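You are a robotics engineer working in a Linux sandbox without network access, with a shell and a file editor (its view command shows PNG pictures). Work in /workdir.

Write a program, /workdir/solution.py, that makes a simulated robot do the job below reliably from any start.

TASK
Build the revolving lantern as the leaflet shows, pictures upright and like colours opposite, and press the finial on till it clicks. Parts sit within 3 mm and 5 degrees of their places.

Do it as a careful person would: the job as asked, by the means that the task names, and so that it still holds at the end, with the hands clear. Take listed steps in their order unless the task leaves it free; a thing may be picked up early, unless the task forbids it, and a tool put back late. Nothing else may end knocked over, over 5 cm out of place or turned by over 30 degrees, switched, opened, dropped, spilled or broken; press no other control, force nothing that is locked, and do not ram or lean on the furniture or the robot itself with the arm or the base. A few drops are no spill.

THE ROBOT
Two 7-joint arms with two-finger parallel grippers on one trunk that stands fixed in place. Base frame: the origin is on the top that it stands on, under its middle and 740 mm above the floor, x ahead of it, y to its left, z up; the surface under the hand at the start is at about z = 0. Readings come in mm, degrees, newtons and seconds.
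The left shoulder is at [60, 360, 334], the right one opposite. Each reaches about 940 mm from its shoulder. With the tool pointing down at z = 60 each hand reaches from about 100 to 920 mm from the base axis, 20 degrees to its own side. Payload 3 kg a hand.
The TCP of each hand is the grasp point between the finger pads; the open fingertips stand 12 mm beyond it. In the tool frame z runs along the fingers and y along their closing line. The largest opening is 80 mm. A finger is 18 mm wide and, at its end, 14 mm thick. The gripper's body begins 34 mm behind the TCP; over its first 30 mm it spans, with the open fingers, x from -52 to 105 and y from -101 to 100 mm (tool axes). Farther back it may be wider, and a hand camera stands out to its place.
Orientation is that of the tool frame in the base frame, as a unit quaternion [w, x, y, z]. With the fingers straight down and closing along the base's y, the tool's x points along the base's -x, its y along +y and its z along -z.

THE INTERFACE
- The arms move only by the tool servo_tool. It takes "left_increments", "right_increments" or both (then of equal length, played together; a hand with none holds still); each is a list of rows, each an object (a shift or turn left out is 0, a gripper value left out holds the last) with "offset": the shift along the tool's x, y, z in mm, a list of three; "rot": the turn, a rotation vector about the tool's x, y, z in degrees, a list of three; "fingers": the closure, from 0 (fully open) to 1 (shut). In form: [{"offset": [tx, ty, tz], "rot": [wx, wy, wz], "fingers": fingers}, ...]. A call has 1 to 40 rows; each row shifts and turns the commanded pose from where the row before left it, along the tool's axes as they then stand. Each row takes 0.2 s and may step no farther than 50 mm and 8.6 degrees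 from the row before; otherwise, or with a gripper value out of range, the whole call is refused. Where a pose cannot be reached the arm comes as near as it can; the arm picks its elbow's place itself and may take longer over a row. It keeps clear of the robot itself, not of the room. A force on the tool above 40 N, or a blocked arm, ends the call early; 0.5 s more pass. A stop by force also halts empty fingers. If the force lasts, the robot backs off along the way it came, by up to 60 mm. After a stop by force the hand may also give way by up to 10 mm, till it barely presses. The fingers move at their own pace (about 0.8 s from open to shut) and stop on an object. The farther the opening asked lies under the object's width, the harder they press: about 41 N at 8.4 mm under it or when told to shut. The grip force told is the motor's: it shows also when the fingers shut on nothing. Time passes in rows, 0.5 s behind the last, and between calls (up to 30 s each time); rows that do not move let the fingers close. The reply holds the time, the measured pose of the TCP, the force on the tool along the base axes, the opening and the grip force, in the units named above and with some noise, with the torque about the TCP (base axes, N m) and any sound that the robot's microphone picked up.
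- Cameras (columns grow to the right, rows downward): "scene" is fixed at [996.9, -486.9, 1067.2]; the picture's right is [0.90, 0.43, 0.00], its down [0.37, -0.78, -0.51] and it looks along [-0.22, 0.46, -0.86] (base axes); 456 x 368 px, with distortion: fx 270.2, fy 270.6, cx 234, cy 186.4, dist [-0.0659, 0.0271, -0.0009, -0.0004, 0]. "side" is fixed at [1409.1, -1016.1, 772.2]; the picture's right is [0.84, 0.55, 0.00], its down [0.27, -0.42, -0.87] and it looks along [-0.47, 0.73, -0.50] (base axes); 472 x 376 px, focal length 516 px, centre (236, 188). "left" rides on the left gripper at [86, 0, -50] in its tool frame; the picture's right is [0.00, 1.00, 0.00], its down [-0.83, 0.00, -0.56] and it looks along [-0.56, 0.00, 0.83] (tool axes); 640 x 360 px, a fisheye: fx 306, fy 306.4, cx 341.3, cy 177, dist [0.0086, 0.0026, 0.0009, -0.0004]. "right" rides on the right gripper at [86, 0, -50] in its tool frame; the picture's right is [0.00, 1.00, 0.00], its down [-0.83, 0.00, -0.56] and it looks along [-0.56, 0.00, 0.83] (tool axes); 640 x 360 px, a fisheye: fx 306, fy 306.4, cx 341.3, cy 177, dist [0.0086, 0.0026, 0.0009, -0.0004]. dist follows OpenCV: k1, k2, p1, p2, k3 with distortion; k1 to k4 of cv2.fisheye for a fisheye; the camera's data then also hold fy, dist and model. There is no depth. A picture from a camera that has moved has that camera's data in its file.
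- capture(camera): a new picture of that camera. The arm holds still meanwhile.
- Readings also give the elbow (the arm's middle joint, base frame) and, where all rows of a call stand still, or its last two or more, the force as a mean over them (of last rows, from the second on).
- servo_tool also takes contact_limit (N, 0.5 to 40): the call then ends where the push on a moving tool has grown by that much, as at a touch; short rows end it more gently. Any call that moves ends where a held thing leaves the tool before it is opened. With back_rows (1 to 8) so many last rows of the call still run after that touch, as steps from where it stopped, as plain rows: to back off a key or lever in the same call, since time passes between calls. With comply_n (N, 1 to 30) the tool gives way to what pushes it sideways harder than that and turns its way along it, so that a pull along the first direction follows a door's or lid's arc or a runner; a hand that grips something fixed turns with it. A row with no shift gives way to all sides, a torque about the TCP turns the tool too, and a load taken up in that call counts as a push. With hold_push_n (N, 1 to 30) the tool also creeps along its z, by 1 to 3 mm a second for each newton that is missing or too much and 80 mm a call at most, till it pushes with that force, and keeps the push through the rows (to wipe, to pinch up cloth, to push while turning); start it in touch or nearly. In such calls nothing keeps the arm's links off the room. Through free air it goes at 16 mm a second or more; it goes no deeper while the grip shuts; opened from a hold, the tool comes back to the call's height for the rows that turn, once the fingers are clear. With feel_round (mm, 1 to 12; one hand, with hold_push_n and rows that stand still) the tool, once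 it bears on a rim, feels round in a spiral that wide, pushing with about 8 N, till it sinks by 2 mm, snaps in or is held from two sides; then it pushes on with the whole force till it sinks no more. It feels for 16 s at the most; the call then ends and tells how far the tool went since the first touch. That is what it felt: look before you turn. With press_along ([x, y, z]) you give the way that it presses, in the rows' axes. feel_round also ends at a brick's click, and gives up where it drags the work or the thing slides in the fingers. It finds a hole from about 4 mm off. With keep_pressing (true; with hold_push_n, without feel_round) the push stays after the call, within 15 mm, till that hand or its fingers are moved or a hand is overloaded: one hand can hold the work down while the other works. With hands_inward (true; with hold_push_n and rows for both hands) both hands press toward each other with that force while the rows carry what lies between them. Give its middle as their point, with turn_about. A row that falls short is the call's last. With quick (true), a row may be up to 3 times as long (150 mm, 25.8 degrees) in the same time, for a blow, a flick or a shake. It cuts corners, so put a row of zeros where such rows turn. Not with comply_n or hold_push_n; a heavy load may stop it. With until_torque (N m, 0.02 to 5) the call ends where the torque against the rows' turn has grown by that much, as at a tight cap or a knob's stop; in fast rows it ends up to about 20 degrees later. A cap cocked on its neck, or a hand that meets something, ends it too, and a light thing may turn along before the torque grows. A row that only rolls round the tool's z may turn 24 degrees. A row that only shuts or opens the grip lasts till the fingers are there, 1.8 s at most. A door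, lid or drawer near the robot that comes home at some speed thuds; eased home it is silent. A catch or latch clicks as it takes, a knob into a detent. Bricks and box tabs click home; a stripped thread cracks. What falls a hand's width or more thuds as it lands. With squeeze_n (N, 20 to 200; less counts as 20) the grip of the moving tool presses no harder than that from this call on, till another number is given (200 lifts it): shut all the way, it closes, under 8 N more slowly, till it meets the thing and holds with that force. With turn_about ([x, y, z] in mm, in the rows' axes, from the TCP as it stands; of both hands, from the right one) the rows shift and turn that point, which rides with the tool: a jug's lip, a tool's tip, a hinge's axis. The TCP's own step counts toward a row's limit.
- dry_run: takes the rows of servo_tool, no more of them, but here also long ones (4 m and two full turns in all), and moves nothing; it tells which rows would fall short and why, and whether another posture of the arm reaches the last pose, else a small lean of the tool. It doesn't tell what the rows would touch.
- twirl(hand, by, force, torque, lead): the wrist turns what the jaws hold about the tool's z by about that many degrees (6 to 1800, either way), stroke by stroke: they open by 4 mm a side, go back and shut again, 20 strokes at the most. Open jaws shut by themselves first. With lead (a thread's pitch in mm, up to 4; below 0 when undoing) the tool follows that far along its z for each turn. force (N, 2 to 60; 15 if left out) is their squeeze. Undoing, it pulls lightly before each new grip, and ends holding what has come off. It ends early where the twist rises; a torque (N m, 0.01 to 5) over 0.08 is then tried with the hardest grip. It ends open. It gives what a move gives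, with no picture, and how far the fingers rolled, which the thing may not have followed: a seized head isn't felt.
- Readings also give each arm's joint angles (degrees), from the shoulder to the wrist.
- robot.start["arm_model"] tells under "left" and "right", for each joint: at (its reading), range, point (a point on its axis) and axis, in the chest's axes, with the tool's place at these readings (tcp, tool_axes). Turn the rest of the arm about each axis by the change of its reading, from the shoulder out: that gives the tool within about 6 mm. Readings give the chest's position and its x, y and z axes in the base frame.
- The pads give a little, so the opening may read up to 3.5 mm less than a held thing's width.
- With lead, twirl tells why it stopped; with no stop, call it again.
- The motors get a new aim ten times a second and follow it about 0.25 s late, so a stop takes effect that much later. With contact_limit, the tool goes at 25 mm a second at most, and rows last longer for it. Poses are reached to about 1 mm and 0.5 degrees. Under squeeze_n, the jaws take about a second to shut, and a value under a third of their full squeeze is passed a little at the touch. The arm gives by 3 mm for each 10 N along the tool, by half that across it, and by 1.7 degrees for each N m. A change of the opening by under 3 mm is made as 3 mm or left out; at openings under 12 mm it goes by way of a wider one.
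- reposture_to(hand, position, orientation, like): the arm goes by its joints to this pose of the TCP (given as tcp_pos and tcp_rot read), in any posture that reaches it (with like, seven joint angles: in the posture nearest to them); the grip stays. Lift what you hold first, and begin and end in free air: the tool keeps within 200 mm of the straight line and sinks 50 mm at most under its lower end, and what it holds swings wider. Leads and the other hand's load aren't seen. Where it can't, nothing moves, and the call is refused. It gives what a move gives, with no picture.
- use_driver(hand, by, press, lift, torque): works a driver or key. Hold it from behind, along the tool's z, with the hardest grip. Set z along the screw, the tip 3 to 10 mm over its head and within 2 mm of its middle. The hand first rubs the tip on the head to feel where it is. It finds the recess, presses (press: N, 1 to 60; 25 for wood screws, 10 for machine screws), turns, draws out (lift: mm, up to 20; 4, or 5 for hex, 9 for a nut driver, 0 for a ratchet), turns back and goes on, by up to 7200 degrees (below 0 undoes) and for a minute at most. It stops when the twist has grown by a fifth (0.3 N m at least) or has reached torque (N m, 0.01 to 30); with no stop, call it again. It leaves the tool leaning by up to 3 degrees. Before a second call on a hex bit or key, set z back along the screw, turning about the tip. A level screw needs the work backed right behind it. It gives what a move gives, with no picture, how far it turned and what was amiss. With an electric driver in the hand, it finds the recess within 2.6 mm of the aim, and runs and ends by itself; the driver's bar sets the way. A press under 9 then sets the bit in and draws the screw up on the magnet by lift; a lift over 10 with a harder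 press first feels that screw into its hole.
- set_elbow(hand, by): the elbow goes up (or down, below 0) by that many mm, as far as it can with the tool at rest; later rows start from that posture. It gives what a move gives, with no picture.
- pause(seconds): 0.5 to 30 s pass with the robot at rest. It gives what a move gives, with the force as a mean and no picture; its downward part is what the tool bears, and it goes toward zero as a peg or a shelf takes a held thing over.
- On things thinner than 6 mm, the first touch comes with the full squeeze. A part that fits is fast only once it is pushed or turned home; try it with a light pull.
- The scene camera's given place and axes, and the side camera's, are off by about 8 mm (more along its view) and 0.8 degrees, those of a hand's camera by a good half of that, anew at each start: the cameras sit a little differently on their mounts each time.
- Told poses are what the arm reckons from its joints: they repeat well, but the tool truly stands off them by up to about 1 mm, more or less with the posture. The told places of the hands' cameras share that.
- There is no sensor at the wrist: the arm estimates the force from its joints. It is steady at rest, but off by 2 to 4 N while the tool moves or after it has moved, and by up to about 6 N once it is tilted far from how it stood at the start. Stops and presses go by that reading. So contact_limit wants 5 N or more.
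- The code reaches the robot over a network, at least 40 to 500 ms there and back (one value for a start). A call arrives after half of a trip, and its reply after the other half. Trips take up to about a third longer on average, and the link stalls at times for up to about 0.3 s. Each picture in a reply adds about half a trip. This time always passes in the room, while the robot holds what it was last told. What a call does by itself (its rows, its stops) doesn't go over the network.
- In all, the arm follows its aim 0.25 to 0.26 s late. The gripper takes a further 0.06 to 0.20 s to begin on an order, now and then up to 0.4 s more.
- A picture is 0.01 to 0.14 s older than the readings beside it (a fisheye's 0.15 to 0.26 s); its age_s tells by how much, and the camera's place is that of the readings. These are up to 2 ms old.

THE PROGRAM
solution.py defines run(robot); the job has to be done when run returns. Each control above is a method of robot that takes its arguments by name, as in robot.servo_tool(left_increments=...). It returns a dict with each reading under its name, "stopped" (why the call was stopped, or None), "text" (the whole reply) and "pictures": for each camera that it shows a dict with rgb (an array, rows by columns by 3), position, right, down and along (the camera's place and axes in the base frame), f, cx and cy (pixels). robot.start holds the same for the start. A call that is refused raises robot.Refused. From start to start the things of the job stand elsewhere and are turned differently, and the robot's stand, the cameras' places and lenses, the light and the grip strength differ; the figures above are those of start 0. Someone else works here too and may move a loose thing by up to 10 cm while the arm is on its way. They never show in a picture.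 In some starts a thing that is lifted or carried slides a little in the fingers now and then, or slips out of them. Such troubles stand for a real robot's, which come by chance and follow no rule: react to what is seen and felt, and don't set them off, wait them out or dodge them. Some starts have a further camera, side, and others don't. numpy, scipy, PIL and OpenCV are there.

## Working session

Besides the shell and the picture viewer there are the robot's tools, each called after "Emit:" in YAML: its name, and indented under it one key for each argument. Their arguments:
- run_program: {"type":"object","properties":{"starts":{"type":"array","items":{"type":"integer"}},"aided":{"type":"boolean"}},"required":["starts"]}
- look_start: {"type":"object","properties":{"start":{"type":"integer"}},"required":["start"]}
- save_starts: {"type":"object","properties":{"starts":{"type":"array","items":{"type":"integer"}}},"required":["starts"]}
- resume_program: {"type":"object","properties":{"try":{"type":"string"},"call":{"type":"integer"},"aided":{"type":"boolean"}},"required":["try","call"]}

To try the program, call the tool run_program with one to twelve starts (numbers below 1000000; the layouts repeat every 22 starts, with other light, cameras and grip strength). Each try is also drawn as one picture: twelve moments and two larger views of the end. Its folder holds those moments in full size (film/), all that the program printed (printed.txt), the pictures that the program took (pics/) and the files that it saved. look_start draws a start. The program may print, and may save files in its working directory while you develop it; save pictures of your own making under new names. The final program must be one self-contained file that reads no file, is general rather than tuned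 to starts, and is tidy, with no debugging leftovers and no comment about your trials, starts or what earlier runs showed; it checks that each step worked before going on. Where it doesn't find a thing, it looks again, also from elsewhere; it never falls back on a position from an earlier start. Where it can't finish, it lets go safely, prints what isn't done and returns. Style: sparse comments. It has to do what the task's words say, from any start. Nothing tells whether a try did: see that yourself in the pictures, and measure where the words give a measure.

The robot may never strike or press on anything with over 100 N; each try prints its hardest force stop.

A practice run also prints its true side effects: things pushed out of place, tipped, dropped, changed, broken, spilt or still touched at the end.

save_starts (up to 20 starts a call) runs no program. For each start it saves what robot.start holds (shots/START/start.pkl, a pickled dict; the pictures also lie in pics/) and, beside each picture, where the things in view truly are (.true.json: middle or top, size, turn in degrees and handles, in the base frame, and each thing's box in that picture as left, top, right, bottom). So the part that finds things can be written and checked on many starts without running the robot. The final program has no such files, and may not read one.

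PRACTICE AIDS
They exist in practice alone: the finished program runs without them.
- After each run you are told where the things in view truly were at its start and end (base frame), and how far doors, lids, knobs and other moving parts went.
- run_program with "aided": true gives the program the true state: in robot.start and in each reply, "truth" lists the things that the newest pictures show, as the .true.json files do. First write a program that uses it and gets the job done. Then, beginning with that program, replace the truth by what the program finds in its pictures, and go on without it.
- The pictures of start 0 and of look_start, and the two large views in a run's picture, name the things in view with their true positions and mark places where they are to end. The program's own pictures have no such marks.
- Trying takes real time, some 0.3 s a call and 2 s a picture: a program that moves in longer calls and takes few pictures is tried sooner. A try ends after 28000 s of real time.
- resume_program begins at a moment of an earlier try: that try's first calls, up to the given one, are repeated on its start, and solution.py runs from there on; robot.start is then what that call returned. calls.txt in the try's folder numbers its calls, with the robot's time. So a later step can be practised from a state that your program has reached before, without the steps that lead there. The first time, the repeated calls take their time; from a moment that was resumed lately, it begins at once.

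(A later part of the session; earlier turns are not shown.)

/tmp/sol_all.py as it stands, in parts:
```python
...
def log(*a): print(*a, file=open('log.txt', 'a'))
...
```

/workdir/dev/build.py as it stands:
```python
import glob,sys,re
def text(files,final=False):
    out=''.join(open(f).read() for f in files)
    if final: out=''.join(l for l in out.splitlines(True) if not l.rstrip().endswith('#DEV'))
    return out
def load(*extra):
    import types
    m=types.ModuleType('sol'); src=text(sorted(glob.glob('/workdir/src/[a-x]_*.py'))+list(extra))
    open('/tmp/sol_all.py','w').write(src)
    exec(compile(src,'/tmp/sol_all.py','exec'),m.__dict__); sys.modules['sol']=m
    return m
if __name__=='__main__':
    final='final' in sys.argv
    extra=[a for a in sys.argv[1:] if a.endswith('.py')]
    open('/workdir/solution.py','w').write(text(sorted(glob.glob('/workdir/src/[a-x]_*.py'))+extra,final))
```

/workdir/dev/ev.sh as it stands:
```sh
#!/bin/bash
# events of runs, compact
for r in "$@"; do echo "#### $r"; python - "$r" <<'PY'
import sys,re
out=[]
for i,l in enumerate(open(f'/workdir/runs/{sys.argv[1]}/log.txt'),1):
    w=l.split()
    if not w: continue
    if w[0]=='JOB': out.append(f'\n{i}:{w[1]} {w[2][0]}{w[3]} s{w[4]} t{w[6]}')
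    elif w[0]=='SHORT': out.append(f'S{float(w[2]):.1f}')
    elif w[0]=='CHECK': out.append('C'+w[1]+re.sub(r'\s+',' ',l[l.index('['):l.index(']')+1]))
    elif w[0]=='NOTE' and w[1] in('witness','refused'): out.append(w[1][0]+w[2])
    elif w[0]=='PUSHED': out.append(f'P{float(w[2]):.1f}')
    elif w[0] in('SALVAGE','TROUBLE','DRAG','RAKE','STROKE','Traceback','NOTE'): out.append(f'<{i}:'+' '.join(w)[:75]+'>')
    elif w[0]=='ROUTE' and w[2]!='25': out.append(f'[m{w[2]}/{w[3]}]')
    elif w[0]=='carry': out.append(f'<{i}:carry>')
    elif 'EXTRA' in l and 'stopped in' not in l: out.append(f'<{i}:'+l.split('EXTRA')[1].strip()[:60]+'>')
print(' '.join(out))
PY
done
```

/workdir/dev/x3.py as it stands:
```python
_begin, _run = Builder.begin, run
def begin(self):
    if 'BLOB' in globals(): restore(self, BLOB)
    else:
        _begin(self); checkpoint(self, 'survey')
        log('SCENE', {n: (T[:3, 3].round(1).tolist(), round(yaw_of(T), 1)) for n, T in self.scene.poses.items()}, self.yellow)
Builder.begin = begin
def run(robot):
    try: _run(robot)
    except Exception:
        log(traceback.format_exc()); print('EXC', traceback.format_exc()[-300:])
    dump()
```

```bash
cd /workdir; sed -n '879,945p' runs/061_start7/log.txt | grep -v "repos\|ROUTE" | cut -c1-170; echo; for r in 2344,2640 2640,2730 2730,2836 2836,2930 2930,3130; do echo "-- $r"; sed -n "${r}p" runs/061_start3/log.txt | grep -v "repos\|ROUTE\|pause" | awk '/fit .* finial/{ if ($0 ~ /share/) {match($0,/share [0-9.]+/); s=substr($0,RSTART+6,4); if (s+0>best+0) {best=s; line=$0}; next} } {if (line!="") print "BEST", line; line=""; best=0; print}' | cut -c1-170; done
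```

```text
DRAG post stand post#0 right [36. -1.  0.] 0.086 0.0 0.19
  [335 545.8] servo r  p[584.6 -94.9 162.3] F[-1.1 -1.2 -0.6] M[0.05 0.11 0.11] g30.1  
  [343 560.3] pause r  p[702.7  85.9 178.3] F[ 0.1  2.3 -1.8] M[ 0.05 -0.03  0.1 ] g30.1  
  view 67 right
  fit 441 post stand v[67] share 0.97 d[-1.73 -0.4  -0.    0.    0.   -0.16] at [703.45 124.03  -1.28] yaw 88.9 lean 0.0
  fit 442 post stand v[67] share 0.97 d[-1.6  -0.5  -0.    0.    0.    5.75] at [703.38 124.12  -1.28] yaw 88.8 lean 0.0
  fit 443 post stand v[67] share 0.97 d[-1.73 -0.29 -0.    0.    0.   -6.08] at [703.52 124.07  -1.28] yaw 89.0 lean 0.0
  fit 444 post stand v[67] share 0.97 d[-1.74  3.53 -0.    0.    0.   -0.09] at [703.52 124.01  -1.28] yaw 89.0 lean 0.0
  fit 445 post stand v[67] share 0.97 d[-1.68 -4.34 -0.    0.    0.   -0.21] at [703.39 124.08  -1.28] yaw 88.9 lean 0.0
  fit 446 post v[67] share 0.83 d[-0.01 -0.04 -0.    0.09 -0.24  0.26] at [702.86  84.06   5.72] yaw 89.3 lean 0.3
  [345 562.0] servo r  p[702.6  83.6 146.3] F[ 0.3  1.  -1.8] M[-0.03  0.05  0.21] g30.1  
  [346 563.7] servo r {'contact_limit': 8} p[703.3  83.2 118.5] F[ 0.7  2.5 -1.8] M[-0.02  0.1   0.19] g30.1  
  [347 564.9] servo r  p[703.3  83.1 118.5] F[ 0.5  2.3 -1.4] M[-0.03  0.11  0.18] g16.1  
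  [348 567.5] servo r {'contact_limit': 10} p[739.5  82.6 118.3] F[-0.4  1.3  0. ] M[-0.14  0.01  0.1 ] g16.1  
  [349 568.5] servo r  p[739.4  82.7 118.3] F[-1.5  2.  -1.8] M[-0.04 -0.06 -0.08] g30.0  
  [350 570.1] servo r  p[739.7  82.1 177.3] F[ 0.9  0.3 -1.9] M[0.12 0.18 0.15] g30.0  
  [351 571.2] pause r  p[739.9  82.3 177.6] F[ 0.7  0.4 -2.1] M[0.13 0.11 0.14] g30.0  
  view 68 right
  fit 447 post stand v[68] share 0.01 d[ 0.   -3.76 -0.    0.    0.   -2.55] at [743.47 123.5   -1.28] yaw 86.5 lean 0.0
  fit 448 post stand v[68] share 0.02 d[ 0.   -1.79 -0.    0.    0.   -0.98] at [741.49 123.35  -1.28] yaw 82.0 lean 0.0
  fit 449 post stand v[68] share 0.04 d[-0.04 -0.25 -0.    0.    0.   -0.9 ] at [739.97 123.55  -1.28] yaw 94.1 lean 0.0
  fit 450 post stand v[68] share 0.02 d[ 0.   -1.33 -0.    0.    0.   -0.73] at [745.05 123.47  -1.28] yaw 88.3 lean 0.0
  fit 451 post stand v[68] share 0.07 d[ 0.14  1.23  0.    0.   -0.    1.95] at [734.49 123.8   -1.28] yaw 91.0 lean 0.0
TROUBLE the post stand is not where it was
  [353 572.7] servo r  p[739.8  82.3 177.5] F[ 0.8  0.5 -2. ] M[0.14 0.14 0.16] g42.0  
  [354 574.8] servo r  p[739.6  82.7 228.3] F[-0.6  0.3 -2.6] M[ 0.05 -0.03 -0.04] g42.0  
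  [355 575.8] pause r  p[739.6  82.7 227.9] F[-0.6  0.4 -2.7] M[ 0.03 -0.02 -0.04] g42.0  
  view 69 right
  [360 583.5] pause l  p[790.  111.2 339.7] F[-1.8  0.6  0.3] M[-0.04 -0.17 -0.15] g35.9  
  view 70 left
  [364 589.1] pause l  p[720.2 159.7 379.5] F[-0.7 -0.3 -1.7] M[ 0.07 -0.41 -0.04] g35.9  
  view 71 left
  fit 452 post stand v[69, 70, 71] share 0.80 d[ 1.61  0.45 -0.   -0.   -0.    0.44] at [730.94 125.04  -0.  ] yaw 102.4 lean 0.0
  fit 453 post stand v[69, 70, 71] share 0.46 d[-5.01 -1.71 -0.    0.    0.    0.42] at [721.   170.11  -0.  ] yaw -77.6 lean 0.0
PLANS [('post#0', 'l', 1, 0.88), ('post#1', 'l', 0, 0.64), ('post#2', 'l', 3, 0.08), ('post#3', 'r', 2, 0.0)]
DRAG post stand post#0 left [ 39. -10.   0.] 0.52 0.0 0.82
  [366 600.3] servo l  p[720.2 159.6 379.5] F[-0.7 -0.1 -1.9] M[ 0.04 -0.4  -0.05] g29.8  
  [369 604.1] pause l  p[739.3  85.4 177.8] F[-0.3  1.1 -2. ] M[-0.09 -0.19  0.14] g29.8  
  view 72 left
  fit 454 post stand v[72] share 1.00 d[-0.28  0.51 -0.   -0.   -0.   -0.1 ] at [730.5  124.66  -0.  ] yaw 102.3 lean 0.0
  fit 455 post stand v[72] share 1.00 d[-0.32  0.47 -0.   -0.   -0.    5.88] at [730.51 124.67  -0.  ] yaw 102.3 lean 0.0
  fit 456 post stand v[72] share 1.00 d[-0.18  0.55 -0.   -0.   -0.   -6.08] at [730.48 124.7   -0.  ] yaw 102.4 lean 0.0
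  fit 457 post stand v[72] share 1.00 d[-0.29  4.52 -0.   -0.   -0.   -0.11] at [730.5  124.65  -0.  ] yaw 102.3 lean 0.0
  fit 458 post stand v[72] share 1.00 d[-0.3  -3.48 -0.   -0.   -0.   -0.08] at [730.5  124.64  -0.  ] yaw 102.4 lean 0.0
  fit 459 post v[72] share 0.30 d[-0.01 -0.03  0.    0.56 -0.3  -0.09] at [739.07  85.61   7.  ] yaw 102.3 lean 0.6
  [371 605.6] servo l  p[740.7  85.5 145.5] F[ 0.6 -1.5 -1.6] M[ 0.17 -0.18  0.08] g29.8  
  [372 607.4] servo l {'contact_limit': 8} p[740.7  85.5 117.7] F[-1.6  0.6 -0.6] M[-0.08 -0.28 -0.01] g29.8  

-- 2344,2640
TROUBLE the finial was dropped on purpose
  [742 1225.6] servo r  p[643.9 -53.  262.7] F[-0.8  1.8 -1.6] M[-0.1  -0.31 -0.09] g63.7  
  [743 1226.4] servo r  p[643.9 -53.  262.7] F[-0.9  1.8 -1.6] M[-0.11 -0.3  -0.07] g63.7  
  view 162 right
  view 163 right
  view 164 right
BEST   fit 1369 finial v[162, 163, 164] share 0.41 d[ 0.49  0.89  0.   -0.   -2.22  0.01] at [648.7  -54.28 184.65] yaw 64.8 lean 2.2
  view 165 left
BEST   fit 1454 finial v[162, 163, 164, 165] share 0.38 d[ 0.44  0.92  0.   -0.   -2.42  0.02] at [648.67 -54.29 184.65] yaw 64.8 lean 2.4
  view 166 left
BEST   fit 1625 finial v[162, 163, 164, 165, 166] share 0.43 d[ 0.3  -5.47 -0.    0.   -8.3   8.57] at [ 770.57 -292.99   12.25] yaw -3.2 lean 100.7
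PLANS [('finial', 'r', 0, 0.05)]
   carry option right [  0. -10.] 0.9228119303304577 0.9563405667270498 0.7196030847149529 [ 760.   -200.59] -90.00000000000001
  [765 1305.9] servo r  p[ 519.6 -470.1  439.9] F[-0.8 -0.1 -0.6] M[ 0.13 -0.16  0.02] g41.6  
-- 2640,2730
  view 167 right
BEST   fit 1647 finial v[167] share 0.29 d[  3.82   2.43  -0.     0.   -11.36   7.62] at [ 761.63 -293.08    8.79] yaw 176.5 lean 80.7
TROUBLE the finial is not where it was
  [772 1320.7] servo r  p[ 760.7 -291.6   75.3] F[-1.5 -0.4  0.8] M[ 0.14 -0.23  0.11] g53.7  
  [773 1322.7] servo r  p[ 760.2 -291.5  124.8] F[-0.5  1.  -0.9] M[ 0.04 -0.19  0.02] g53.7  
-- 2730,2836
  [773 1322.7] servo r  p[ 760.2 -291.5  124.8] F[-0.5  1.  -0.9] M[ 0.04 -0.19  0.02] g53.7  
  view 168 right
  view 169 right
  view 170 right
BEST   fit 1793 finial v[169, 170] share 0.91 d[-1.11 -4.65  0.    0.   -9.72  0.87] at [645.43 -48.9  193.26] yaw -69.9 lean 82.3
PLANS [('finial', 'r', 0, 0.75)]
JOB finial right 0 0.75 tilt 65
  [789 1350.3] servo r  p[ 699.8 -199.9  390.2] F[-1.   0.  -1.1] M[ 0.01 -0.06 -0.02] g41.6  
-- 2836,2930
  view 171 right
BEST   fit 1798 finial v[171] share 0.78 d[-2.59  0.64  0.   -0.   -4.71  0.04] at [648.88 -56.24 184.68] yaw -69.3 lean 4.7
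TROUBLE the finial has been shifted
  [793 1359.7] servo r  p[650.6 -63.  260.8] F[-0.7 -1.4 -0.9] M[ 0.36 -0.1   0.02] g53.7  
  [794 1360.5] servo r  p[650.6 -63.  260.8] F[-0.7 -1.4 -1. ] M[ 0.37 -0.11  0.01] g53.7  
SALVAGE finial 0.94 left roof 150
  [795 1362.2] servo l  p[519.8 470.  439.8] F[-0.1  0.5 -0.8] M[-0.12 -0.03  0.01] g41.6  
-- 2930,3130
NOTE posture [-6.  0.  6. -0.  1.  0. -0.]
  view 172 left
BEST   fit 1941 finial v[172] share 0.48 d[ 0.42 -2.88  0.    0.    6.65 13.32] at [647.96 -60.42 198.89] yaw -102.6 lean 115.6
TROUBLE the finial is not where it was
  [803 1381.9] servo l  p[648.3 -55.2 264.9] F[-1.   0.3  0. ] M[-0.2   0.01  0.06] g53.7  
  [804 1382.7] servo l  p[648.4 -54.9 264.8] F[-1.   0.4 -0.1] M[-0.21  0.01  0.07] g53.7  
  view 173 left
  view 174 right
  view 175 right
BEST   fit 1985 finial v[173, 174, 175] share 0.54 d[-4.8   0.35  0.    0.    0.77 -0.02] at [648.85 -55.25 184.65] yaw 64.8 lean 0.8
SALVAGE finial 0.97 right roof 180
  [815 1413.0] servo r  p[ 789.8 -110.3  340.3] F[-1.3  1.3  1. ] M[-0.13 -0.09  0.1 ] g41.6  
```

```bash
cd /workdir; python dev/build.py dev/hooks.py dev/x3.py; rm -rf dev/src_062; cp -r src dev/src_062; du -sh runs; df -h /workdir | tail -1
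```

```text
9.7G	runs
/dev/vda        252G   12G   70G  15% /
```

Emit:
run_program:
  starts: [120,122,123,124,126,127,128,129]

```text
start 120: the program ran to its end; ended at 1024 s after 673 calls; force stops 0; side effects: none; picture: runs/062_start120/film.png
truly, at the start (base frame, mm): lantern base middle [670.0, -1.0, 11.0], turned -83.0 degrees; lantern light middle [829.0, 328.0, 9.0], turned 37.0 degrees; spindle middle [709.0, 134.0, 47.0], turned 83.0 degrees; paper drum middle [837.0, 229.0, 36.0], turned -146.0 degrees; grooved post middle [714.0, 173.0, 73.0], turned 83.0 degrees; grooved post middle [719.0, 213.0, 73.0], turned 83.0 degrees; grooved post middle [724.0, 253.0, 73.0], turned 83.0 degrees; grooved post middle [729.0, 292.0, 73.0], turned 83.0 degrees; yellow lantern panel middle [873.0, 449.0, 63.0], turned 103.0 degrees; pink lantern panel middle [840.0, 442.0, 63.0], turned 103.0 degrees; yellow lantern panel middle [803.0, 433.0, 63.0], turned 103.0 degrees; pink lantern panel middle [766.0, 425.0, 63.0], turned 103.0 degrees; top frame middle [838.0, -427.0, 14.0], turned -94.0 degrees; lantern roof middle [743.0, -200.0, 31.0], turned 89.0 degrees; finial middle [900.0, -238.0, 9.0], turned 71.0 degrees; beater middle [405.0, -194.0, 63.0], turned -90.0 degrees
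truly, at the end (base frame, mm): lantern base middle [670.0, -1.0, 11.0], turned -82.0 degrees; lantern light middle [671.0, -2.0, 27.0], turned 150.0 degrees; spindle middle [670.0, -1.0, 65.0], turned 113.0 degrees; paper drum middle [670.0, -1.0, 87.0], turned 164.0 degrees; grooved post middle [730.0, -46.0, 73.0], turned 11.0 degrees; grooved post middle [625.0, -61.0, 73.0], turned 98.0 degrees; grooved post middle [611.0, 44.0, 73.0], turned 8.0 degrees; grooved post middle [716.0, 59.0, 73.0], turned 98.0 degrees; yellow lantern panel middle [618.0, -9.0, 73.0], turned -83.0 degrees; pink lantern panel middle [678.0, -54.0, 73.0], turned 8.0 degrees; yellow lantern panel middle [723.0, 6.0, 73.0], turned -83.0 degrees; pink lantern panel middle [664.0, 51.0, 73.0], turned -172.0 degrees; top frame middle [670.0, -1.0, 134.0], turned -82.0 degrees; lantern roof middle [671.0, -1.0, 163.0], turned 98.0 degrees; finial middle [671.0, -1.0, 201.0], turned -127.0 degrees; xylophone leaflet middle [559.0, 380.0, 133.0], turned -90.0 degrees
The lantern is built.

start 122: the program ran to its end; ended at 1025 s after 636 calls; force stops 0; side effects: none; picture: runs/062_start122/film.png
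truly, at the start (base frame, mm): lantern base middle [629.0, -18.0, 11.0], turned -173.0 degrees; lantern light middle [839.0, 212.0, 9.0], turned -17.0 degrees; spindle middle [748.0, 125.0, 47.0], turned 95.0 degrees; paper drum middle [802.0, 28.0, 36.0], turned -88.0 degrees; grooved post middle [744.0, 164.0, 73.0], turned 95.0 degrees; grooved post middle [741.0, 204.0, 73.0], turned 95.0 degrees; grooved post middle [737.0, 244.0, 73.0], turned 95.0 degrees; grooved post middle [733.0, 284.0, 73.0], turned 95.0 degrees; yellow lantern panel middle [825.0, 415.0, 63.0], turned 77.0 degrees; pink lantern panel middle [793.0, 423.0, 63.0], turned 77.0 degrees; yellow lantern panel middle [756.0, 432.0, 63.0], turned 77.0 degrees; pink lantern panel middle [719.0, 441.0, 63.0], turned 77.0 degrees; top frame middle [807.0, -346.0, 18.0], turned -172.0 degrees; lantern roof middle [770.0, -184.0, 31.0], turned 89.0 degrees; finial middle [876.0, 89.0, 9.0], turned 126.0 degrees; xylophone leaflet middle [559.0, 380.0, 133.0], turned -90.0 degrees
truly, at the end (base frame, mm): lantern base middle [630.0, -18.0, 11.0], turned -173.0 degrees; lantern light middle [630.0, -17.0, 27.0], turned -46.0 degrees; spindle middle [629.0, -17.0, 65.0], turned 97.0 degrees; paper drum middle [630.0, -17.0, 87.0], turned -50.0 degrees; grooved post middle [676.0, 41.0, 73.0], turned 97.0 degrees; grooved post middle [689.0, -64.0, 73.0], turned 98.0 degrees; grooved post middle [584.0, -77.0, 73.0], turned 96.0 degrees; grooved post middle [571.0, 28.0, 73.0], turned 7.0 degrees; yellow lantern panel middle [624.0, 34.0, 73.0], turned 7.0 degrees; pink lantern panel middle [682.0, -11.0, 73.0], turned 97.0 degrees; yellow lantern panel middle [636.0, -71.0, 73.0], turned 7.0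 degrees; pink lantern panel middle [577.0, -24.0, 73.0], turned 97.0 degrees; top frame middle [630.0, -18.0, 134.0], turned -83.0 degrees; lantern roof middle [631.0, -18.0, 163.0], turned 97.0 degrees; finial middle [631.0, -18.0, 201.0], turned -174.0 degrees; xylophone leaflet middle [559.0, 380.0, 133.0], turned -90.0 degrees
The lantern is built.

start 123: the program ran to its end; ended at 1008 s after 678 calls; force stops 0; side effects: none; picture: runs/062_start123/film.png
truly, at the start (base frame, mm): lantern base middle [606.0, -115.0, 11.0], turned 62.0 degrees; lantern light middle [845.0, 192.0, 9.0], turned -132.0 degrees; spindle middle [719.0, 45.0, 47.0], turned 94.0 degrees; paper drum middle [863.0, 95.0, 36.0], turned -94.0 degrees; grooved post middle [716.0, 85.0, 73.0], turned 94.0 degrees; grooved post middle [714.0, 125.0, 73.0], turned 94.0 degrees; grooved post middle [711.0, 165.0, 73.0], turned 94.0 degrees; grooved post middle [708.0, 205.0, 73.0], turned 94.0 degrees; yellow lantern panel middle [813.0, 296.0, 63.0], turned 69.0 degrees; pink lantern panel middle [781.0, 308.0, 63.0], turned 69.0 degrees; yellow lantern panel middle [746.0, 322.0, 63.0], turned 69.0 degrees; pink lantern panel middle [710.0, 335.0, 63.0], turned 69.0 degrees; top frame middle [821.0, -358.0, 14.0], turned -20.0 degrees; lantern roof middle [822.0, -137.0, 31.0], turned 159.0 degrees; finial middle [696.0, -416.0, 9.0], turned 19.0 degrees; xylophone leaflet middle [559.0, 280.0, 133.0], turned -90.0 degrees
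truly, at the end (base frame, mm): lantern base middle [607.0, -115.0, 11.0], turned 62.0 degrees; lantern light middle [608.0, -115.0, 27.0], turned 51.0 degrees; spindle middle [608.0, -115.0, 65.0], turned 17.0 degrees; paper drum middle [608.0, -115.0, 87.0], turned -122.0 degrees; grooved post middle [630.0, -186.0, 73.0], turned -31.0 degrees; grooved post middle [585.0, -43.0, 73.0], turned 153.0 degrees; grooved post middle [536.0, -137.0, 73.0], turned -28.0 degrees; grooved post middle [679.0, -92.0, 73.0], turned 152.0 degrees; yellow lantern panel middle [583.0, -161.0, 73.0], turned -27.0 degrees; pink lantern panel middle [561.0, -90.0, 73.0], turned 63.0 degrees; yellow lantern panel middle [632.0, -68.0, 73.0], turned -27.0 degrees; pink lantern panel middle [655.0, -139.0, 73.0], turned 63.0 degrees; top frame middle [608.0, -115.0, 134.0], turned 62.0 degrees; lantern roof middle [608.0, -115.0, 163.0], turned 152.0 degrees; finial middle [608.0, -115.0, 201.0], turned -24.0 degrees; lantern leaflet middle [539.0, -478.0, 133.0], turned 89.0 degrees
The lantern is built.

start 124: the program ran to its end; ended at 1270 s after 838 calls; force stops 0; side effects: none; picture: runs/062_start124/film.png
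truly, at the start (base frame, mm): lantern base middle [738.0, -70.0, 11.0], turned -3.0 degrees; lantern light middle [899.0, 125.0, 9.0], turned -176.0 degrees; spindle middle [735.0, 72.0, 47.0], turned 94.0 degrees; paper drum middle [891.0, 211.0, 36.0], turned 44.0 degrees; grooved post middle [732.0, 112.0, 73.0], turned 94.0 degrees; grooved post middle [729.0, 152.0, 73.0], turned 94.0 degrees; grooved post middle [727.0, 192.0, 73.0], turned 94.0 degrees; grooved post middle [724.0, 232.0, 73.0], turned 94.0 degrees; yellow lantern panel middle [813.0, 330.0, 63.0], turned 85.0 degrees; pink lantern panel middle [780.0, 332.0, 63.0], turned 85.0 degrees; yellow lantern panel middle [742.0, 335.0, 63.0], turned 85.0 degrees; pink lantern panel middle [704.0, 338.0, 63.0], turned 85.0 degrees; top frame middle [797.0, -463.0, 14.0], turned 86.0 degrees; lantern roof middle [801.0, -244.0, 31.0], turned 81.0 degrees; finial middle [880.0, -140.0, 9.0], turned -35.0 degrees; beater middle [405.0, -244.0, 63.0], turned -90.0 degrees
truly, at the end (base frame, mm): lantern base middle [699.0, -57.0, 11.0], turned -9.0 degrees; lantern light middle [699.0, -58.0, 27.0], turned 87.0 degrees; spindle middle [699.0, -58.0, 65.0], turned 31.0 degrees; paper drum middle [699.0, -58.0, 87.0], turned -39.0 degrees; grooved post middle [743.0, -118.0, 73.0], turned 81.0 degrees; grooved post middle [760.0, -13.0, 73.0], turned -100.0 degrees; grooved post middle [638.0, -101.0, 73.0], turned 171.0 degrees; grooved post middle [655.0, 4.0, 73.0], turned -9.0 degrees; yellow lantern panel middle [752.0, -65.0, 73.0], turned -99.0 degrees; pink lantern panel middle [708.0, -4.0, 73.0], turned 171.0 degrees; yellow lantern panel middle [647.0, -49.0, 73.0], turned -99.0 degrees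; pink lantern panel middle [691.0, -109.0, 73.0], turned 171.0 degrees; top frame middle [700.0, -57.0, 134.0], turned -99.0 degrees; lantern roof middle [700.0, -56.0, 163.0], turned 81.0 degrees; finial middle [700.0, -56.0, 201.0], turned 96.0 degrees; lantern leaflet middle [557.0, -431.0, 133.0], turned 95.0 degrees
The lantern is built.

start 126: the program ran to its end; ended at 1133 s after 654 calls; force stops 0; side effects: none; picture: runs/062_start126/film.png
truly, at the start (base frame, mm): lantern base middle [627.0, 5.0, 11.0], turned -3.0 degrees; lantern light middle [852.0, 305.0, 9.0], turned 28.0 degrees; spindle middle [741.0, 156.0, 47.0], turned 101.0 degrees; paper drum middle [880.0, 85.0, 36.0], turned 101.0 degrees; grooved post middle [733.0, 195.0, 73.0], turned 101.0 degrees; grooved post middle [725.0, 235.0, 73.0], turned 101.0 degrees; grooved post middle [717.0, 274.0, 73.0], turned 101.0 degrees; grooved post middle [709.0, 313.0, 73.0], turned 101.0 degrees; yellow lantern panel middle [826.0, 425.0, 63.0], turned 99.0 degrees; pink lantern panel middle [792.0, 420.0, 63.0], turned 99.0 degrees; yellow lantern panel middle [755.0, 415.0, 63.0], turned 99.0 degrees; pink lantern panel middle [717.0, 409.0, 63.0], turned 99.0 degrees; top frame middle [807.0, -414.0, 14.0], turned -134.0 degrees; lantern roof middle [751.0, -187.0, 31.0], turned 64.0 degrees; finial middle [867.0, -242.0, 9.0], turned -133.0 degrees; lantern leaflet middle [542.0, -354.0, 133.0], turned 90.0 degrees
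truly, at the end (base frame, mm): lantern base middle [628.0, 5.0, 11.0], turned -3.0 degrees; lantern light middle [628.0, 5.0, 27.0], turned 85.0 degrees; spindle middle [628.0, 5.0, 65.0], turned 102.0 degrees; paper drum middle [628.0, 5.0, 87.0], turned 41.0 degrees; grooved post middle [579.0, 61.0, 73.0], turned 88.0 degrees; grooved post middle [684.0, 55.0, 73.0], turned 87.0 degrees; grooved post middle [678.0, -51.0, 73.0], turned 87.0 degrees; grooved post middle [572.0, -45.0, 73.0], turned 176.0 degrees; yellow lantern panel middle [626.0, -48.0, 73.0], turned 177.0 degrees; pink lantern panel middle [681.0, 3.0, 73.0], turned 87.0 degrees; yellow lantern panel middle [632.0, 59.0, 73.0], turned -3.0 degrees; pink lantern panel middle [576.0, 8.0, 73.0], turned 87.0 degrees; top frame middle [629.0, 5.0, 134.0], turned -94.0 degrees; lantern roof middle [629.0, 5.0, 163.0], turned 87.0 degrees; finial middle [629.0, 5.0, 201.0], turned -96.0 degrees; xylophone leaflet middle [559.0, 380.0, 133.0], turned -90.0 degrees
The lantern is built.

start 127: the program ran to its end; ended at 1007 s after 665 calls; force stops 0; side effects: none; picture: runs/062_start127/film.png
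truly, at the start (base frame, mm): lantern base middle [684.0, 19.0, 11.0], turned 80.0 degrees; lantern light middle [885.0, 167.0, 9.0], turned 114.0 degrees; spindle middle [757.0, 155.0, 47.0], turned 79.0 degrees; paper drum middle [895.0, 267.0, 36.0], turned 76.0 degrees; grooved post middle [764.0, 194.0, 73.0], turned 79.0 degrees; grooved post middle [772.0, 233.0, 73.0], turned 79.0 degrees; grooved post middle [779.0, 273.0, 73.0], turned 79.0 degrees; grooved post middle [786.0, 312.0, 73.0], turned 79.0 degrees; yellow lantern panel middle [825.0, 405.0, 63.0], turned 86.0 degrees; pink lantern panel middle [791.0, 407.0, 63.0], turned 86.0 degrees; yellow lantern panel middle [753.0, 409.0, 63.0], turned 86.0 degrees; pink lantern panel middle [715.0, 412.0, 63.0], turned 86.0 degrees; top frame middle [790.0, -425.0, 15.0], turned -165.0 degrees; lantern roof middle [778.0, -154.0, 31.0], turned -88.0 degrees; finial middle [827.0, -32.0, 9.0], turned 174.0 degrees; lantern leaflet middle [551.0, -380.0, 133.0], turned 90.0 degrees
truly, at the end (base frame, mm): lantern base middle [686.0, 17.0, 11.0], turned 81.0 degrees; lantern light middle [687.0, 17.0, 27.0], turned 135.0 degrees; paper drum middle [686.0, 17.0, 87.0], turned -174.0 degrees; grooved post middle [730.0, -44.0, 73.0], turned 80.0 degrees; grooved post middle [747.0, 61.0, 73.0], turned 78.0 degrees; grooved post middle [625.0, -27.0, 73.0], turned 81.0 degrees; grooved post middle [642.0, 78.0, 73.0], turned 81.0 degrees; yellow lantern panel middle [678.0, -35.0, 73.0], turned -9.0 degrees; pink lantern panel middle [738.0, 8.0, 73.0], turned -99.0 degrees; yellow lantern panel middle [695.0, 70.0, 73.0], turned 171.0 degrees; pink lantern panel middle [634.0, 25.0, 73.0], turned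 81.0 degrees; top frame middle [687.0, 16.0, 134.0], turned -99.0 degrees; lantern roof middle [687.0, 16.0, 163.0], turned -9.0 degrees; finial middle [687.0, 16.0, 201.0], turned -84.0 degrees; xylophone leaflet middle [559.0, 380.0, 133.0], turned -90.0 degrees; lantern leaflet middle [551.0, -380.0, 133.0], turned 90.0 degrees
The lantern is built.

start 128: the program ran to its end; ended at 1195 s after 717 calls; force stops 0; side effects: none; picture: runs/062_start128/film.png
truly, at the start (base frame, mm): lantern base middle [713.0, 13.0, 11.0], turned 87.0 degrees; lantern light middle [883.0, 262.0, 9.0], turned -40.0 degrees; spindle middle [764.0, 134.0, 47.0], turned 103.0 degrees; paper drum middle [870.0, -4.0, 36.0], turned 21.0 degrees; grooved post middle [755.0, 173.0, 73.0], turned 103.0 degrees; grooved post middle [746.0, 212.0, 73.0], turned 103.0 degrees; grooved post middle [738.0, 251.0, 73.0], turned 103.0 degrees; grooved post middle [729.0, 290.0, 73.0], turned 103.0 degrees; yellow lantern panel middle [826.0, 394.0, 63.0], turned 72.0 degrees; pink lantern panel middle [793.0, 404.0, 63.0], turned 72.0 degrees; yellow lantern panel middle [757.0, 416.0, 63.0], turned 72.0 degrees; pink lantern panel middle [721.0, 427.0, 63.0], turned 72.0 degrees; top frame middle [815.0, -333.0, 18.0], turned 175.0 degrees; lantern roof middle [759.0, -158.0, 31.0], turned -103.0 degrees; finial middle [890.0, 160.0, 9.0], turned 156.0 degrees; beater middle [405.0, -194.0, 63.0], turned -90.0 degrees
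truly, at the end (base frame, mm): lantern base middle [714.0, 14.0, 11.0], turned 87.0 degrees; lantern light middle [714.0, 13.0, 27.0], turned 64.0 degrees; spindle middle [714.0, 13.0, 65.0], turned 96.0 degrees; paper drum middle [714.0, 13.0, 87.0], turned -75.0 degrees; grooved post middle [765.0, -42.0, 73.0], turned 177.0 degrees; grooved post middle [769.0, 64.0, 73.0], turned 176.0 degrees; grooved post middle [659.0, -37.0, 73.0], turned 87.0 degrees; grooved post middle [664.0, 69.0, 73.0], turned 88.0 degrees; yellow lantern panel middle [767.0, 11.0, 73.0], turned -93.0 degrees; pink lantern panel middle [712.0, -39.0, 73.0], turned 177.0 degrees; yellow lantern panel middle [662.0, 16.0, 73.0], turned 88.0 degrees; pink lantern panel middle [717.0, 67.0, 73.0], turned -3.0 degrees; top frame middle [714.0, 13.0, 134.0], turned -92.0 degrees; lantern roof middle [715.0, 13.0, 163.0], turned 178.0 degrees; finial middle [715.0, 13.0, 201.0], turned 73.0 degrees; xylophone leaflet middle [559.0, 380.0, 133.0], turned -90.0 degrees
The lantern is built.

start 129: the program ran to its end; ended at 1228 s after 738 calls; force stops 0; side effects: none; picture: runs/062_start129/film.png
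truly, at the start (base frame, mm): lantern base middle [794.0, 111.0, 11.0], turned 94.0 degrees; lantern light middle [918.0, 142.0, 9.0], turned 132.0 degrees; spindle middle [726.0, 223.0, 47.0], turned 90.0 degrees; paper drum middle [855.0, 261.0, 36.0], turned -66.0 degrees; grooved post middle [726.0, 263.0, 73.0], turned 90.0 degrees; grooved post middle [727.0, 303.0, 73.0], turned 90.0 degrees; grooved post middle [727.0, 343.0, 73.0], turned 90.0 degrees; grooved post middle [727.0, 383.0, 73.0], turned 90.0 degrees; yellow lantern panel middle [839.0, 493.0, 63.0], turned 85.0 degrees; pink lantern panel middle [805.0, 496.0, 63.0], turned 85.0 degrees; yellow lantern panel middle [767.0, 499.0, 63.0], turned 85.0 degrees; pink lantern panel middle [730.0, 503.0, 63.0], turned 85.0 degrees; top frame middle [849.0, -279.0, 14.0], turned 7.0 degrees; lantern roof middle [558.0, 139.0, 31.0], turned 76.0 degrees; finial middle [872.0, -45.0, 9.0], turned -98.0 degrees; lantern leaflet middle [595.0, -250.0, 133.0], turned 86.0 degrees
truly, at the end (base frame, mm): lantern base middle [797.0, 112.0, 11.0], turned 94.0 degrees; lantern light middle [797.0, 112.0, 27.0], turned 56.0 degrees; spindle middle [797.0, 112.0, 65.0], turned 50.0 degrees; paper drum middle [797.0, 112.0, 87.0], turned -103.0 degrees; grooved post middle [740.0, 161.0, 73.0], turned 94.0 degrees; grooved post middle [846.0, 168.0, 73.0], turned -176.0 degrees; grooved post middle [853.0, 62.0, 73.0], turned -86.0 degrees; grooved post middle [747.0, 56.0, 73.0], turned 3.0 degrees; yellow lantern panel middle [800.0, 59.0, 73.0], turned 3.0 degrees; pink lantern panel middle [744.0, 109.0, 73.0], turned -86.0 degrees; yellow lantern panel middle [794.0, 164.0, 73.0], turned -176.0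 degrees; pink lantern panel middle [850.0, 115.0, 73.0], turned 94.0 degrees; top frame middle [796.0, 112.0, 134.0], turned 4.0 degrees; lantern roof middle [796.0, 113.0, 163.0], turned 94.0 degrees; finial middle [796.0, 113.0, 201.0], turned 109.0 degrees; xylophone leaflet middle [559.0, 480.0, 133.0], turned -90.0 degrees
The lantern is built.
```

```bash
cd /workdir; cat > dev/ev2.sh <<'EOF'
#!/bin/bash
# only the unusual events
for r in "$@"; do echo "#### $r $(grep -c "'heard': 'snap'" /workdir/runs/$r/log.txt) snap $(grep RSS /workdir/runs/$r/log.txt)"; /workdir/dev/ev.sh $r | sed -E 's/<[0-9]+:NOTE (posture|helper|deep|onward|press)[^>]*> ?//g; s/\[m[0-9]+\/[0-9]+\] ?//g' | python -c "
import sys,re
for l in list(sys.stdin)[1:]:
    m=re.search(r'C([0-9.]+)\[(.*?)\]',l)
    odd=not m or float(m[1])<.55 or max(abs(float(x)) for x in m[2].split())>1.5 or len(re.findall(r' [SP]-?[0-9]',l))>1 or re.search('TROUBLE|slid|SALV|RAKE|DRAG|carry|heard.: .[^s]| r[0-9] ',l[12:].replace(' r0 s',' ').replace(' r1 s',' ').replace(' r2 s',' ').replace(' r3 s',' ')) or ' w' not in l
    if odd and l.strip(): print(re.sub(r'(<\d+:(?:DRAG|RAKE|STROKE) [^>]{0,34})[^>]*>',r'\1>',l.rstrip()))
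"; done
EOF
chmod +x dev/ev2.sh; dev/ev2.sh $(ls runs | grep ^062)
```

```text
#### 062_start120 1 snap RSS 358 cpu 219
443:drum l0 s0.93 t10 w0.9 S1.1 C0.74[ 0.91 -0.03 0.88] <538:DRAG post stand post#0 left [36. -4. 0.>
867:post#1 l2 s0.96 t-5 w0.59 S0.4 C0.87[-0.32 -0.15 -0. ] <967:DRAG panel stand panel#2 left [-23. -5.>
1257:panel#2 l3 s0.9 t0 w0.34 S0.1 C0.49[0.06 0.1 0.05]
1585:roof r0 s0.98 t0 w0.39 S0.9 C0.59[0.76 0.11 0.27] <1683:carry>
#### 062_start122 1 snap RSS 354 cpu 211
313:drum r0 s0.88 t20 w0.86 S1.1 C0.69[0.13 0.2 1.02] <412:DRAG post stand post#0 left [18. 2. 0.]>
540:post#3 l1 s0.92 t-5 w0.33 <606:NOTE slid [ 0.3 0.2 -19.9]> S0.4 C0.86[-0.19 -0.14 0.13]
745:post#0 l0 s0.97 t0 w0.45 S0.2 C0.8[-0.21 -0.03 -0.04] <844:DRAG panel stand panel#1 left [23. -5. >
1455:roof r0 s0.98 t0 <1475:TROUBLE the roof slipped out of the fingers>
1492:roof r0 s0.97 t0 w0.34 S1.4 C0.64[-0.14 0.3 0.22] <1583:carry>
#### 062_start123 1 snap RSS 263 cpu 221
448:drum l0 s0.72 t30 w0.68 S1.0 C0.72[ 0.62 -0.17 0.95] <547:DRAG post stand post#0 right [ 37. -16.>
779:post#3 l3 s0.92 t5 w0.55 S9.9 S0.1 C0.86[-0.4 -0.49 0.04]
899:post#1 l0 s0.92 t5 w0.38 S0.2 C0.86[ 0.08 -0.22 0.02] <1006:DRAG panel stand panel#1 left [ 30. -11>
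#### 062_start124 1 snap RSS 315 cpu 263
<78:carry> <275:RAKE light 0.04432733284199201 ('left',> <300:STROKE 0.13817705823745324 0.091646183853> w0.25 <355:NOTE slid [ 0.3 -0.4 12. ]> S12.2 S12.1 <436:NOTE slid [ 0. 0.5 -13.5]> S-1.0 C0.64[-0.05 -0.07 -0.15]
697:drum l0 s0.63 t20 w0.75 S1.4 C0.62[1.04 0.23 0.75] <798:DRAG post stand post#0 left [ 19. -17. >
1135:post#1 l0 s0.69 t-15 w0.27 S0.1 C0.81[ 0.57 -0.14 0.03] <1235:DRAG panel stand panel#1 left [40. -3. > <1295:DRAG base post#3 left [-35. 19. 0.] 0.2>
1463:panel#2 l3 s0.58 t30 <1498:TROUBLE the panel could not be reached>
1692:panel#1 l0 s0.93 t0 <1725:TROUBLE the panel could not be reached>
1904:panel#1 l0 s0.92 t0 w0.25 S0.2 C0.78[-0.16 -0.07 0.25] <2020:carry> <2021:carry>
2221:frame r0 s0.93 t0 <2236:TROUBLE the frame could not be reached>
2350:roof r0 s0.97 t0 w0.3 S0.7 C0.47[ 0.35 -0.29 0.31]
#### 062_start126 1 snap RSS 264 cpu 211
179:spindle l0 s0.79 t-15 <222:NOTE slid [-0.1 0.9 4.5]> w0.34 <260:NOTE slid [ 2.1 -1.8 -5.6]> S0.4 C0.79[-1.04 0.65 0.34]
320:drum l0 s0.73 t30 w0.74 S1.0 C0.7[0.23 0.31 0.91] <417:DRAG post stand post#0 left [ 39. -10. >
749:post#1 l3 s0.96 t5 w0.56 S0.2 C0.89[ 0.24 -0.02 0.21] <849:DRAG panel stand panel#1 left [24. 4. ->
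1136:panel#1 l2 s0.9 t0 <1169:TROUBLE the panel could not be reached>
1233:panel#2 l3 s0.94 t0 <1262:TROUBLE the panel could not be reached>
1323:panel#2 l3 s0.7 t30 w0.36 S-0.1 S-0.1 C0.73[-0.13 -0.14 -0.04]
#### 062_start127 1 snap RSS 376 cpu 225
<77:carry> <78:carry>
919:post#2 l1 s0.96 t0 w0.79 S0.2 C0.82[-0.65 0.2 -0.08] <1019:DRAG panel stand panel#1 left [32. -2. >
1189:panel#3 l0 s0.81 t20 w0.47 <1288:NOTE slid [-0.2 -1.6 -6.7]> S-7.2 C0.72[-0.7 -0.31 -0.3 ]
1306:panel#2 l3 s0.93 t0 <1341:TROUBLE the panel could not be reached>
1730:roof r0 s0.95 t0 w0.29 S-1.0 C0.52[-0.7 -0.61 0.15] <1826:carry> <1827:carry>
2027:finial r0 s0.53 t65 w0.25 S1.3 <2201:{'heard': 'snap'}> C0.54[ 0.07 0.02 -0.09]
#### 062_start128 1 snap RSS 355 cpu 217
445:drum l0 s0.52 t40 w0.94 S1.3 C0.65[0.38 0.42 0.87] <544:DRAG post stand post#0 left [18. 4. -0.>
879:post#2 l1 s0.96 t-5 w0.41 S0.5 C0.83[-0.3 0.14 0.13] <980:DRAG panel stand panel#1 left [23. -7. >
1276:panel#2 l0 s0.9 t5 <1309:TROUBLE the panel could not be reached>
1701:roof r0 s0.93 t0 w0.4 S1.1 C0.66[ 0.69 -0.45 0.4 ] <1799:carry>
1999:finial l0 s0.37 t65 w0.37 S0.8 <2163:{'heard': 'snap'}> C0.37[ 0.37 0.2 -0.19]
#### 062_start129 1 snap RSS 413 cpu 256
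<75:RAKE finial 0 None None> <78:RAKE light 0.03261506755589128 ('left',> <101:STROKE 0.0952126591158641 0.0633901698333> w0.1 S0.4 C0.71[-0.24 -0.25 0.23]
207:light l0 s0.1 t-40 w0.57 S0.3 C0.87[0.14 0.69 0.03] <310:RAKE finial 0 None None>
313:spindle l0 s0.79 t-15 w0.41 S0.7 C0.71[0.03 0.09 0.34] <453:RAKE finial 0 None None>
456:drum l0 s0.94 t10 w0.71 S1.0 C0.75[0.06 0.33 0.6 ] <554:RAKE finial 0 None None> <557:DRAG post stand post#0 left [18. -0. 0.>
888:post#0 l1 s0.95 t5 w0.43 S0.0 C0.79[0.38 0.15 0.31] <984:RAKE finial 0.05276446753530375 ('right> <1003:STROKE 0.14687903722607917 0.071152946216> w0.7 S0.6 C0.71[ 0.2 -0.08 -0.4 ] <1113:DRAG panel stand panel#1 left [16. -2. >
1732:roof l0 s0.93 t10 w0.37 S1.2 C0.62[-0.01 0.01 0.56] <1830:carry>
2027:finial l0 s0.77 t65 w0.39 S1.2 <2199:{'heard': 'snap'}> C0.45[-0.19 -0. -0.01]
```

```bash
cd /workdir; show(){ echo "-- $1 $2"; sed -n "$(( $2 - 24 )),$(( $2 + ${3:-0} ))p" runs/$1/log.txt | grep -v "repos\|ROUTE\|pause" | awk '/fit .* panel v/{ match($0,/share [0-9.]+/); s=substr($0,RSTART+6,4); if (s+0>best+0) {best=s; line=$0}; next} /panel stand v/{last=$0; next} {if (line!="") {print last; print line}; line=""; best=0; print}' | cut -c1-200; }; show 062_start124 1498; show 062_start124 1725; show 062_start126 1169;  show 062_start126 1262; show 062_start127 1341; show 062_start128 1309; sed -n 2221,2237p runs/062_start124/log.txt | grep -v repos | cut -c1-220
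```

```text
-- 062_start124 1498
  view 111 left
  fit 801 panel stand v[111] share 0.87 d[ 1.36 -4.91 -0.    0.    0.    0.22] at [796.23 331.33  -0.  ] yaw 85.4 lean 0.0
  fit 804 panel v[111] share 0.79 d[-0.44  0.08 -0.    0.45 -0.   -0.16] at [777.71 332.45   8.  ] yaw 85.3 lean 3.0
  [527 787.7] servo l  p[783.2 332.3 138.5] F[ 1.1  0.9 -0.4] M[-0.25  0.14  0.18] g15.1  
  [528 789.2] servo l {'contact_limit': 8} p[783.6 332.6 130. ] F[0.4 0.6 0.7] M[-0.07  0.15  0.09] g15.1 stopped in row 5 (left hand): the force on the tool changed by as much as w 
  [529 790.3] servo l  p[783.2 331.9 130.2] F[0.5 0.8 0.2] M[-0.16  0.17  0.06] g28.9  
TROUBLE the panel could not be reached
-- 062_start124 1725
  view 124 left
  fit 951 panel stand v[124] share 0.84 d[ 1.55 -2.04 -0.   -0.    0.   -0.32] at [793.9  330.36  -0.  ] yaw 85.5 lean 0.0
  fit 953 panel v[124] share 0.87 d[-0.58 -1.12 -0.   -2.48  0.   -0.16] at [813.41 328.23   8.05] yaw 85.3 lean 5.0
  [588 886.9] servo l  p[804.6 330.8 135.2] F[ 1.1 -1.4  0.5] M[0.14 0.08 0.14] g15.1  
  [589 888.4] servo l {'contact_limit': 8} p[804.6 329.2 127. ] F[ 1.6 -1.   2.6] M[0.12 0.13 0.1 ] g15.1 stopped in row 5 (left hand): the force on the tool changed by as much as w 
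  [590 889.4] servo l  p[804.5 329.2 127.1] F[ 1.6 -1.5  1.3] M[0.13 0.11 0.11] g28.9  
TROUBLE the panel could not be reached
-- 062_start126 1169
  view 98 left
  fit 591 panel stand v[98] share 0.89 d[-0.05 -1.18 -0.   -0.   -0.    0.29] at [791.78 419.93  -0.  ] yaw 99.4 lean 0.0
  fit 593 panel v[98] share 0.94 d[ 0.39 -1.21 -0.   -2.68  0.    0.05] at [811.17 423.56   8.05] yaw 99.5 lean 5.2
  [429 742.3] servo l  p[801.3 424.3 136. ] F[ 1.6  0.1 -0.9] M[-0.02  0.22  0.04] g15.0  
  [430 743.9] servo l {'contact_limit': 8} p[802.3 423.8 128.3] F[0.1 0.2 0.6] M[-0.14  0.15 -0.03] g15.0 stopped in row 4 (left hand): the force on the tool changed by as much as w 
  [431 745.1] servo l  p[802.3 423.8 128.4] F[ 0.1  0.  -0.4] M[-0.11  0.13 -0.03] g29.0  
TROUBLE the panel could not be reached
-- 062_start126 1262
  view 102 left
  fit 656 panel stand v[102] share 0.88 d[-0.28 -3.21 -0.    0.    0.    0.12] at [791.06 419.55  -0.  ] yaw 99.6 lean 0.0
  fit 671 panel v[102] share 0.91 d[-0.02 -1.59  0.    0.95 -0.   -0.09] at [770.44 416.06   7.86] yaw 99.5 lean 6.0
  [451 781.1] servo l  p[780.2 417.8 135.5] F[ 0.5  0.9 -0.7] M[-0.11  0.05  0.01] g15.0  
  [452 782.7] servo l {'contact_limit': 8} p[781.5 417.9 128.3] F[0.2 0.2 1.5] M[-0.02  0.04  0.05] g15.0 stopped in row 4 (left hand): the force on the tool changed by as much as w 
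  [453 783.8] servo l  p[780.8 417.5 128.1] F[-0.2 -0.2  0.7] M[ 0.02 -0.03  0.05] g29.0  
TROUBLE the panel could not be reached
-- 062_start127 1341
  view 98 left
  fit 749 panel stand v[98] share 0.88 d[-0.32 -5.46 -0.    0.    0.    0.18] at [801.44 405.53  -0.  ] yaw 87.0 lean 0.0
  fit 752 panel v[98] share 0.88 d[-0.56  1.2  -0.    2.71 -0.   -0.08] at [781.75 405.99   8.05] yaw 86.9 lean 5.2
  [438 655.2] servo l  p[791.6 404.8 135.7] F[-1.5  0.2  1.8] M[ 0.13 -0.14  0.12] g14.9  
  [439 656.6] servo l {'contact_limit': 8} p[792.2 405.4 128.3] F[-1.2  0.9  1.3] M[-0.02 -0.08  0.  ] g14.9 stopped in row 5 (left hand): the force on the tool changed by as much as w 
  [440 657.6] servo l  p[790.5 405.5 128.4] F[-0.5  0.7 -0.2] M[0.03 0.02 0.02] g29.0  
TROUBLE the panel could not be reached
-- 062_start128 1309
  view 110 left
  fit 649 panel stand v[110] share 0.91 d[-0.18 -4.14 -0.   -0.   -0.    0.24] at [793.71 402.    -0.  ] yaw 72.3 lean 0.0
  fit 652 panel v[110] share 0.91 d[-0.29  1.2  -0.    2.29  0.   -0.05] at [774.86 407.7    8.05] yaw 72.3 lean 4.8
  [494 809.7] servo l  p[783.9 404.9 136.7] F[ 2.   0.2 -1.6] M[-0.25 -0.04 -0.03] g15.1  
  [495 811.3] servo l {'contact_limit': 8} p[783.4 404.4 129.2] F[-1.1 -1.8 -0.4] M[ 0.08 -0.19  0.05] g15.1 stopped in row 4 (left hand): the force on the tool changed by as much as w 
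  [496 812.5] servo l  p[783.  405.6 129.6] F[-1.3 -0.9 -0.8] M[-0.05 -0.21  0.02] g29.0  
TROUBLE the panel could not be reached
JOB frame right 0 0.93 tilt 0
  [703 1076.7] servo r  p[ 520.1 -470.3  439.5] F[ 0.2  1.2 -1.1] M[-0.06 -0.2   0.1 ] g52.1  
ROUTE left 25 1
ROUTE right 25 1
  [710 1088.9] pause r  p[ 745.5 -460.1   87.4] F[ 0.3 -1.1  1.3] M[ 0.12 -0.31  0.24] g52.1  
  view 148 right
  fit 1322 frame v[148] share 0.95 d[ 0.87 -0.2   0.73 -0.08  0.26 -0.02] at [ 796.4  -463.01    8.18] yaw 85.8 lean 6.6
  [712 1090.3] servo r  p[ 744.3 -459.6   55.2] F[ 0.1 -1.3  1.3] M[-0.01 -0.21  0.3 ] g52.1  
  [713 1092.1] servo r {'contact_limit': 8} p[ 746.4 -458.9   29.9] F[-2.4 -0.7  5.5] M[-0.02 -0.59  0.19] g51.6  
TROUBLE the frame could not be reached
  [714 1093.0] servo r  p[ 746.8 -459.    30.2] F[-1.2 -0.7  4.5] M[ 0.11 -0.71 -0.04] g63.7  
```

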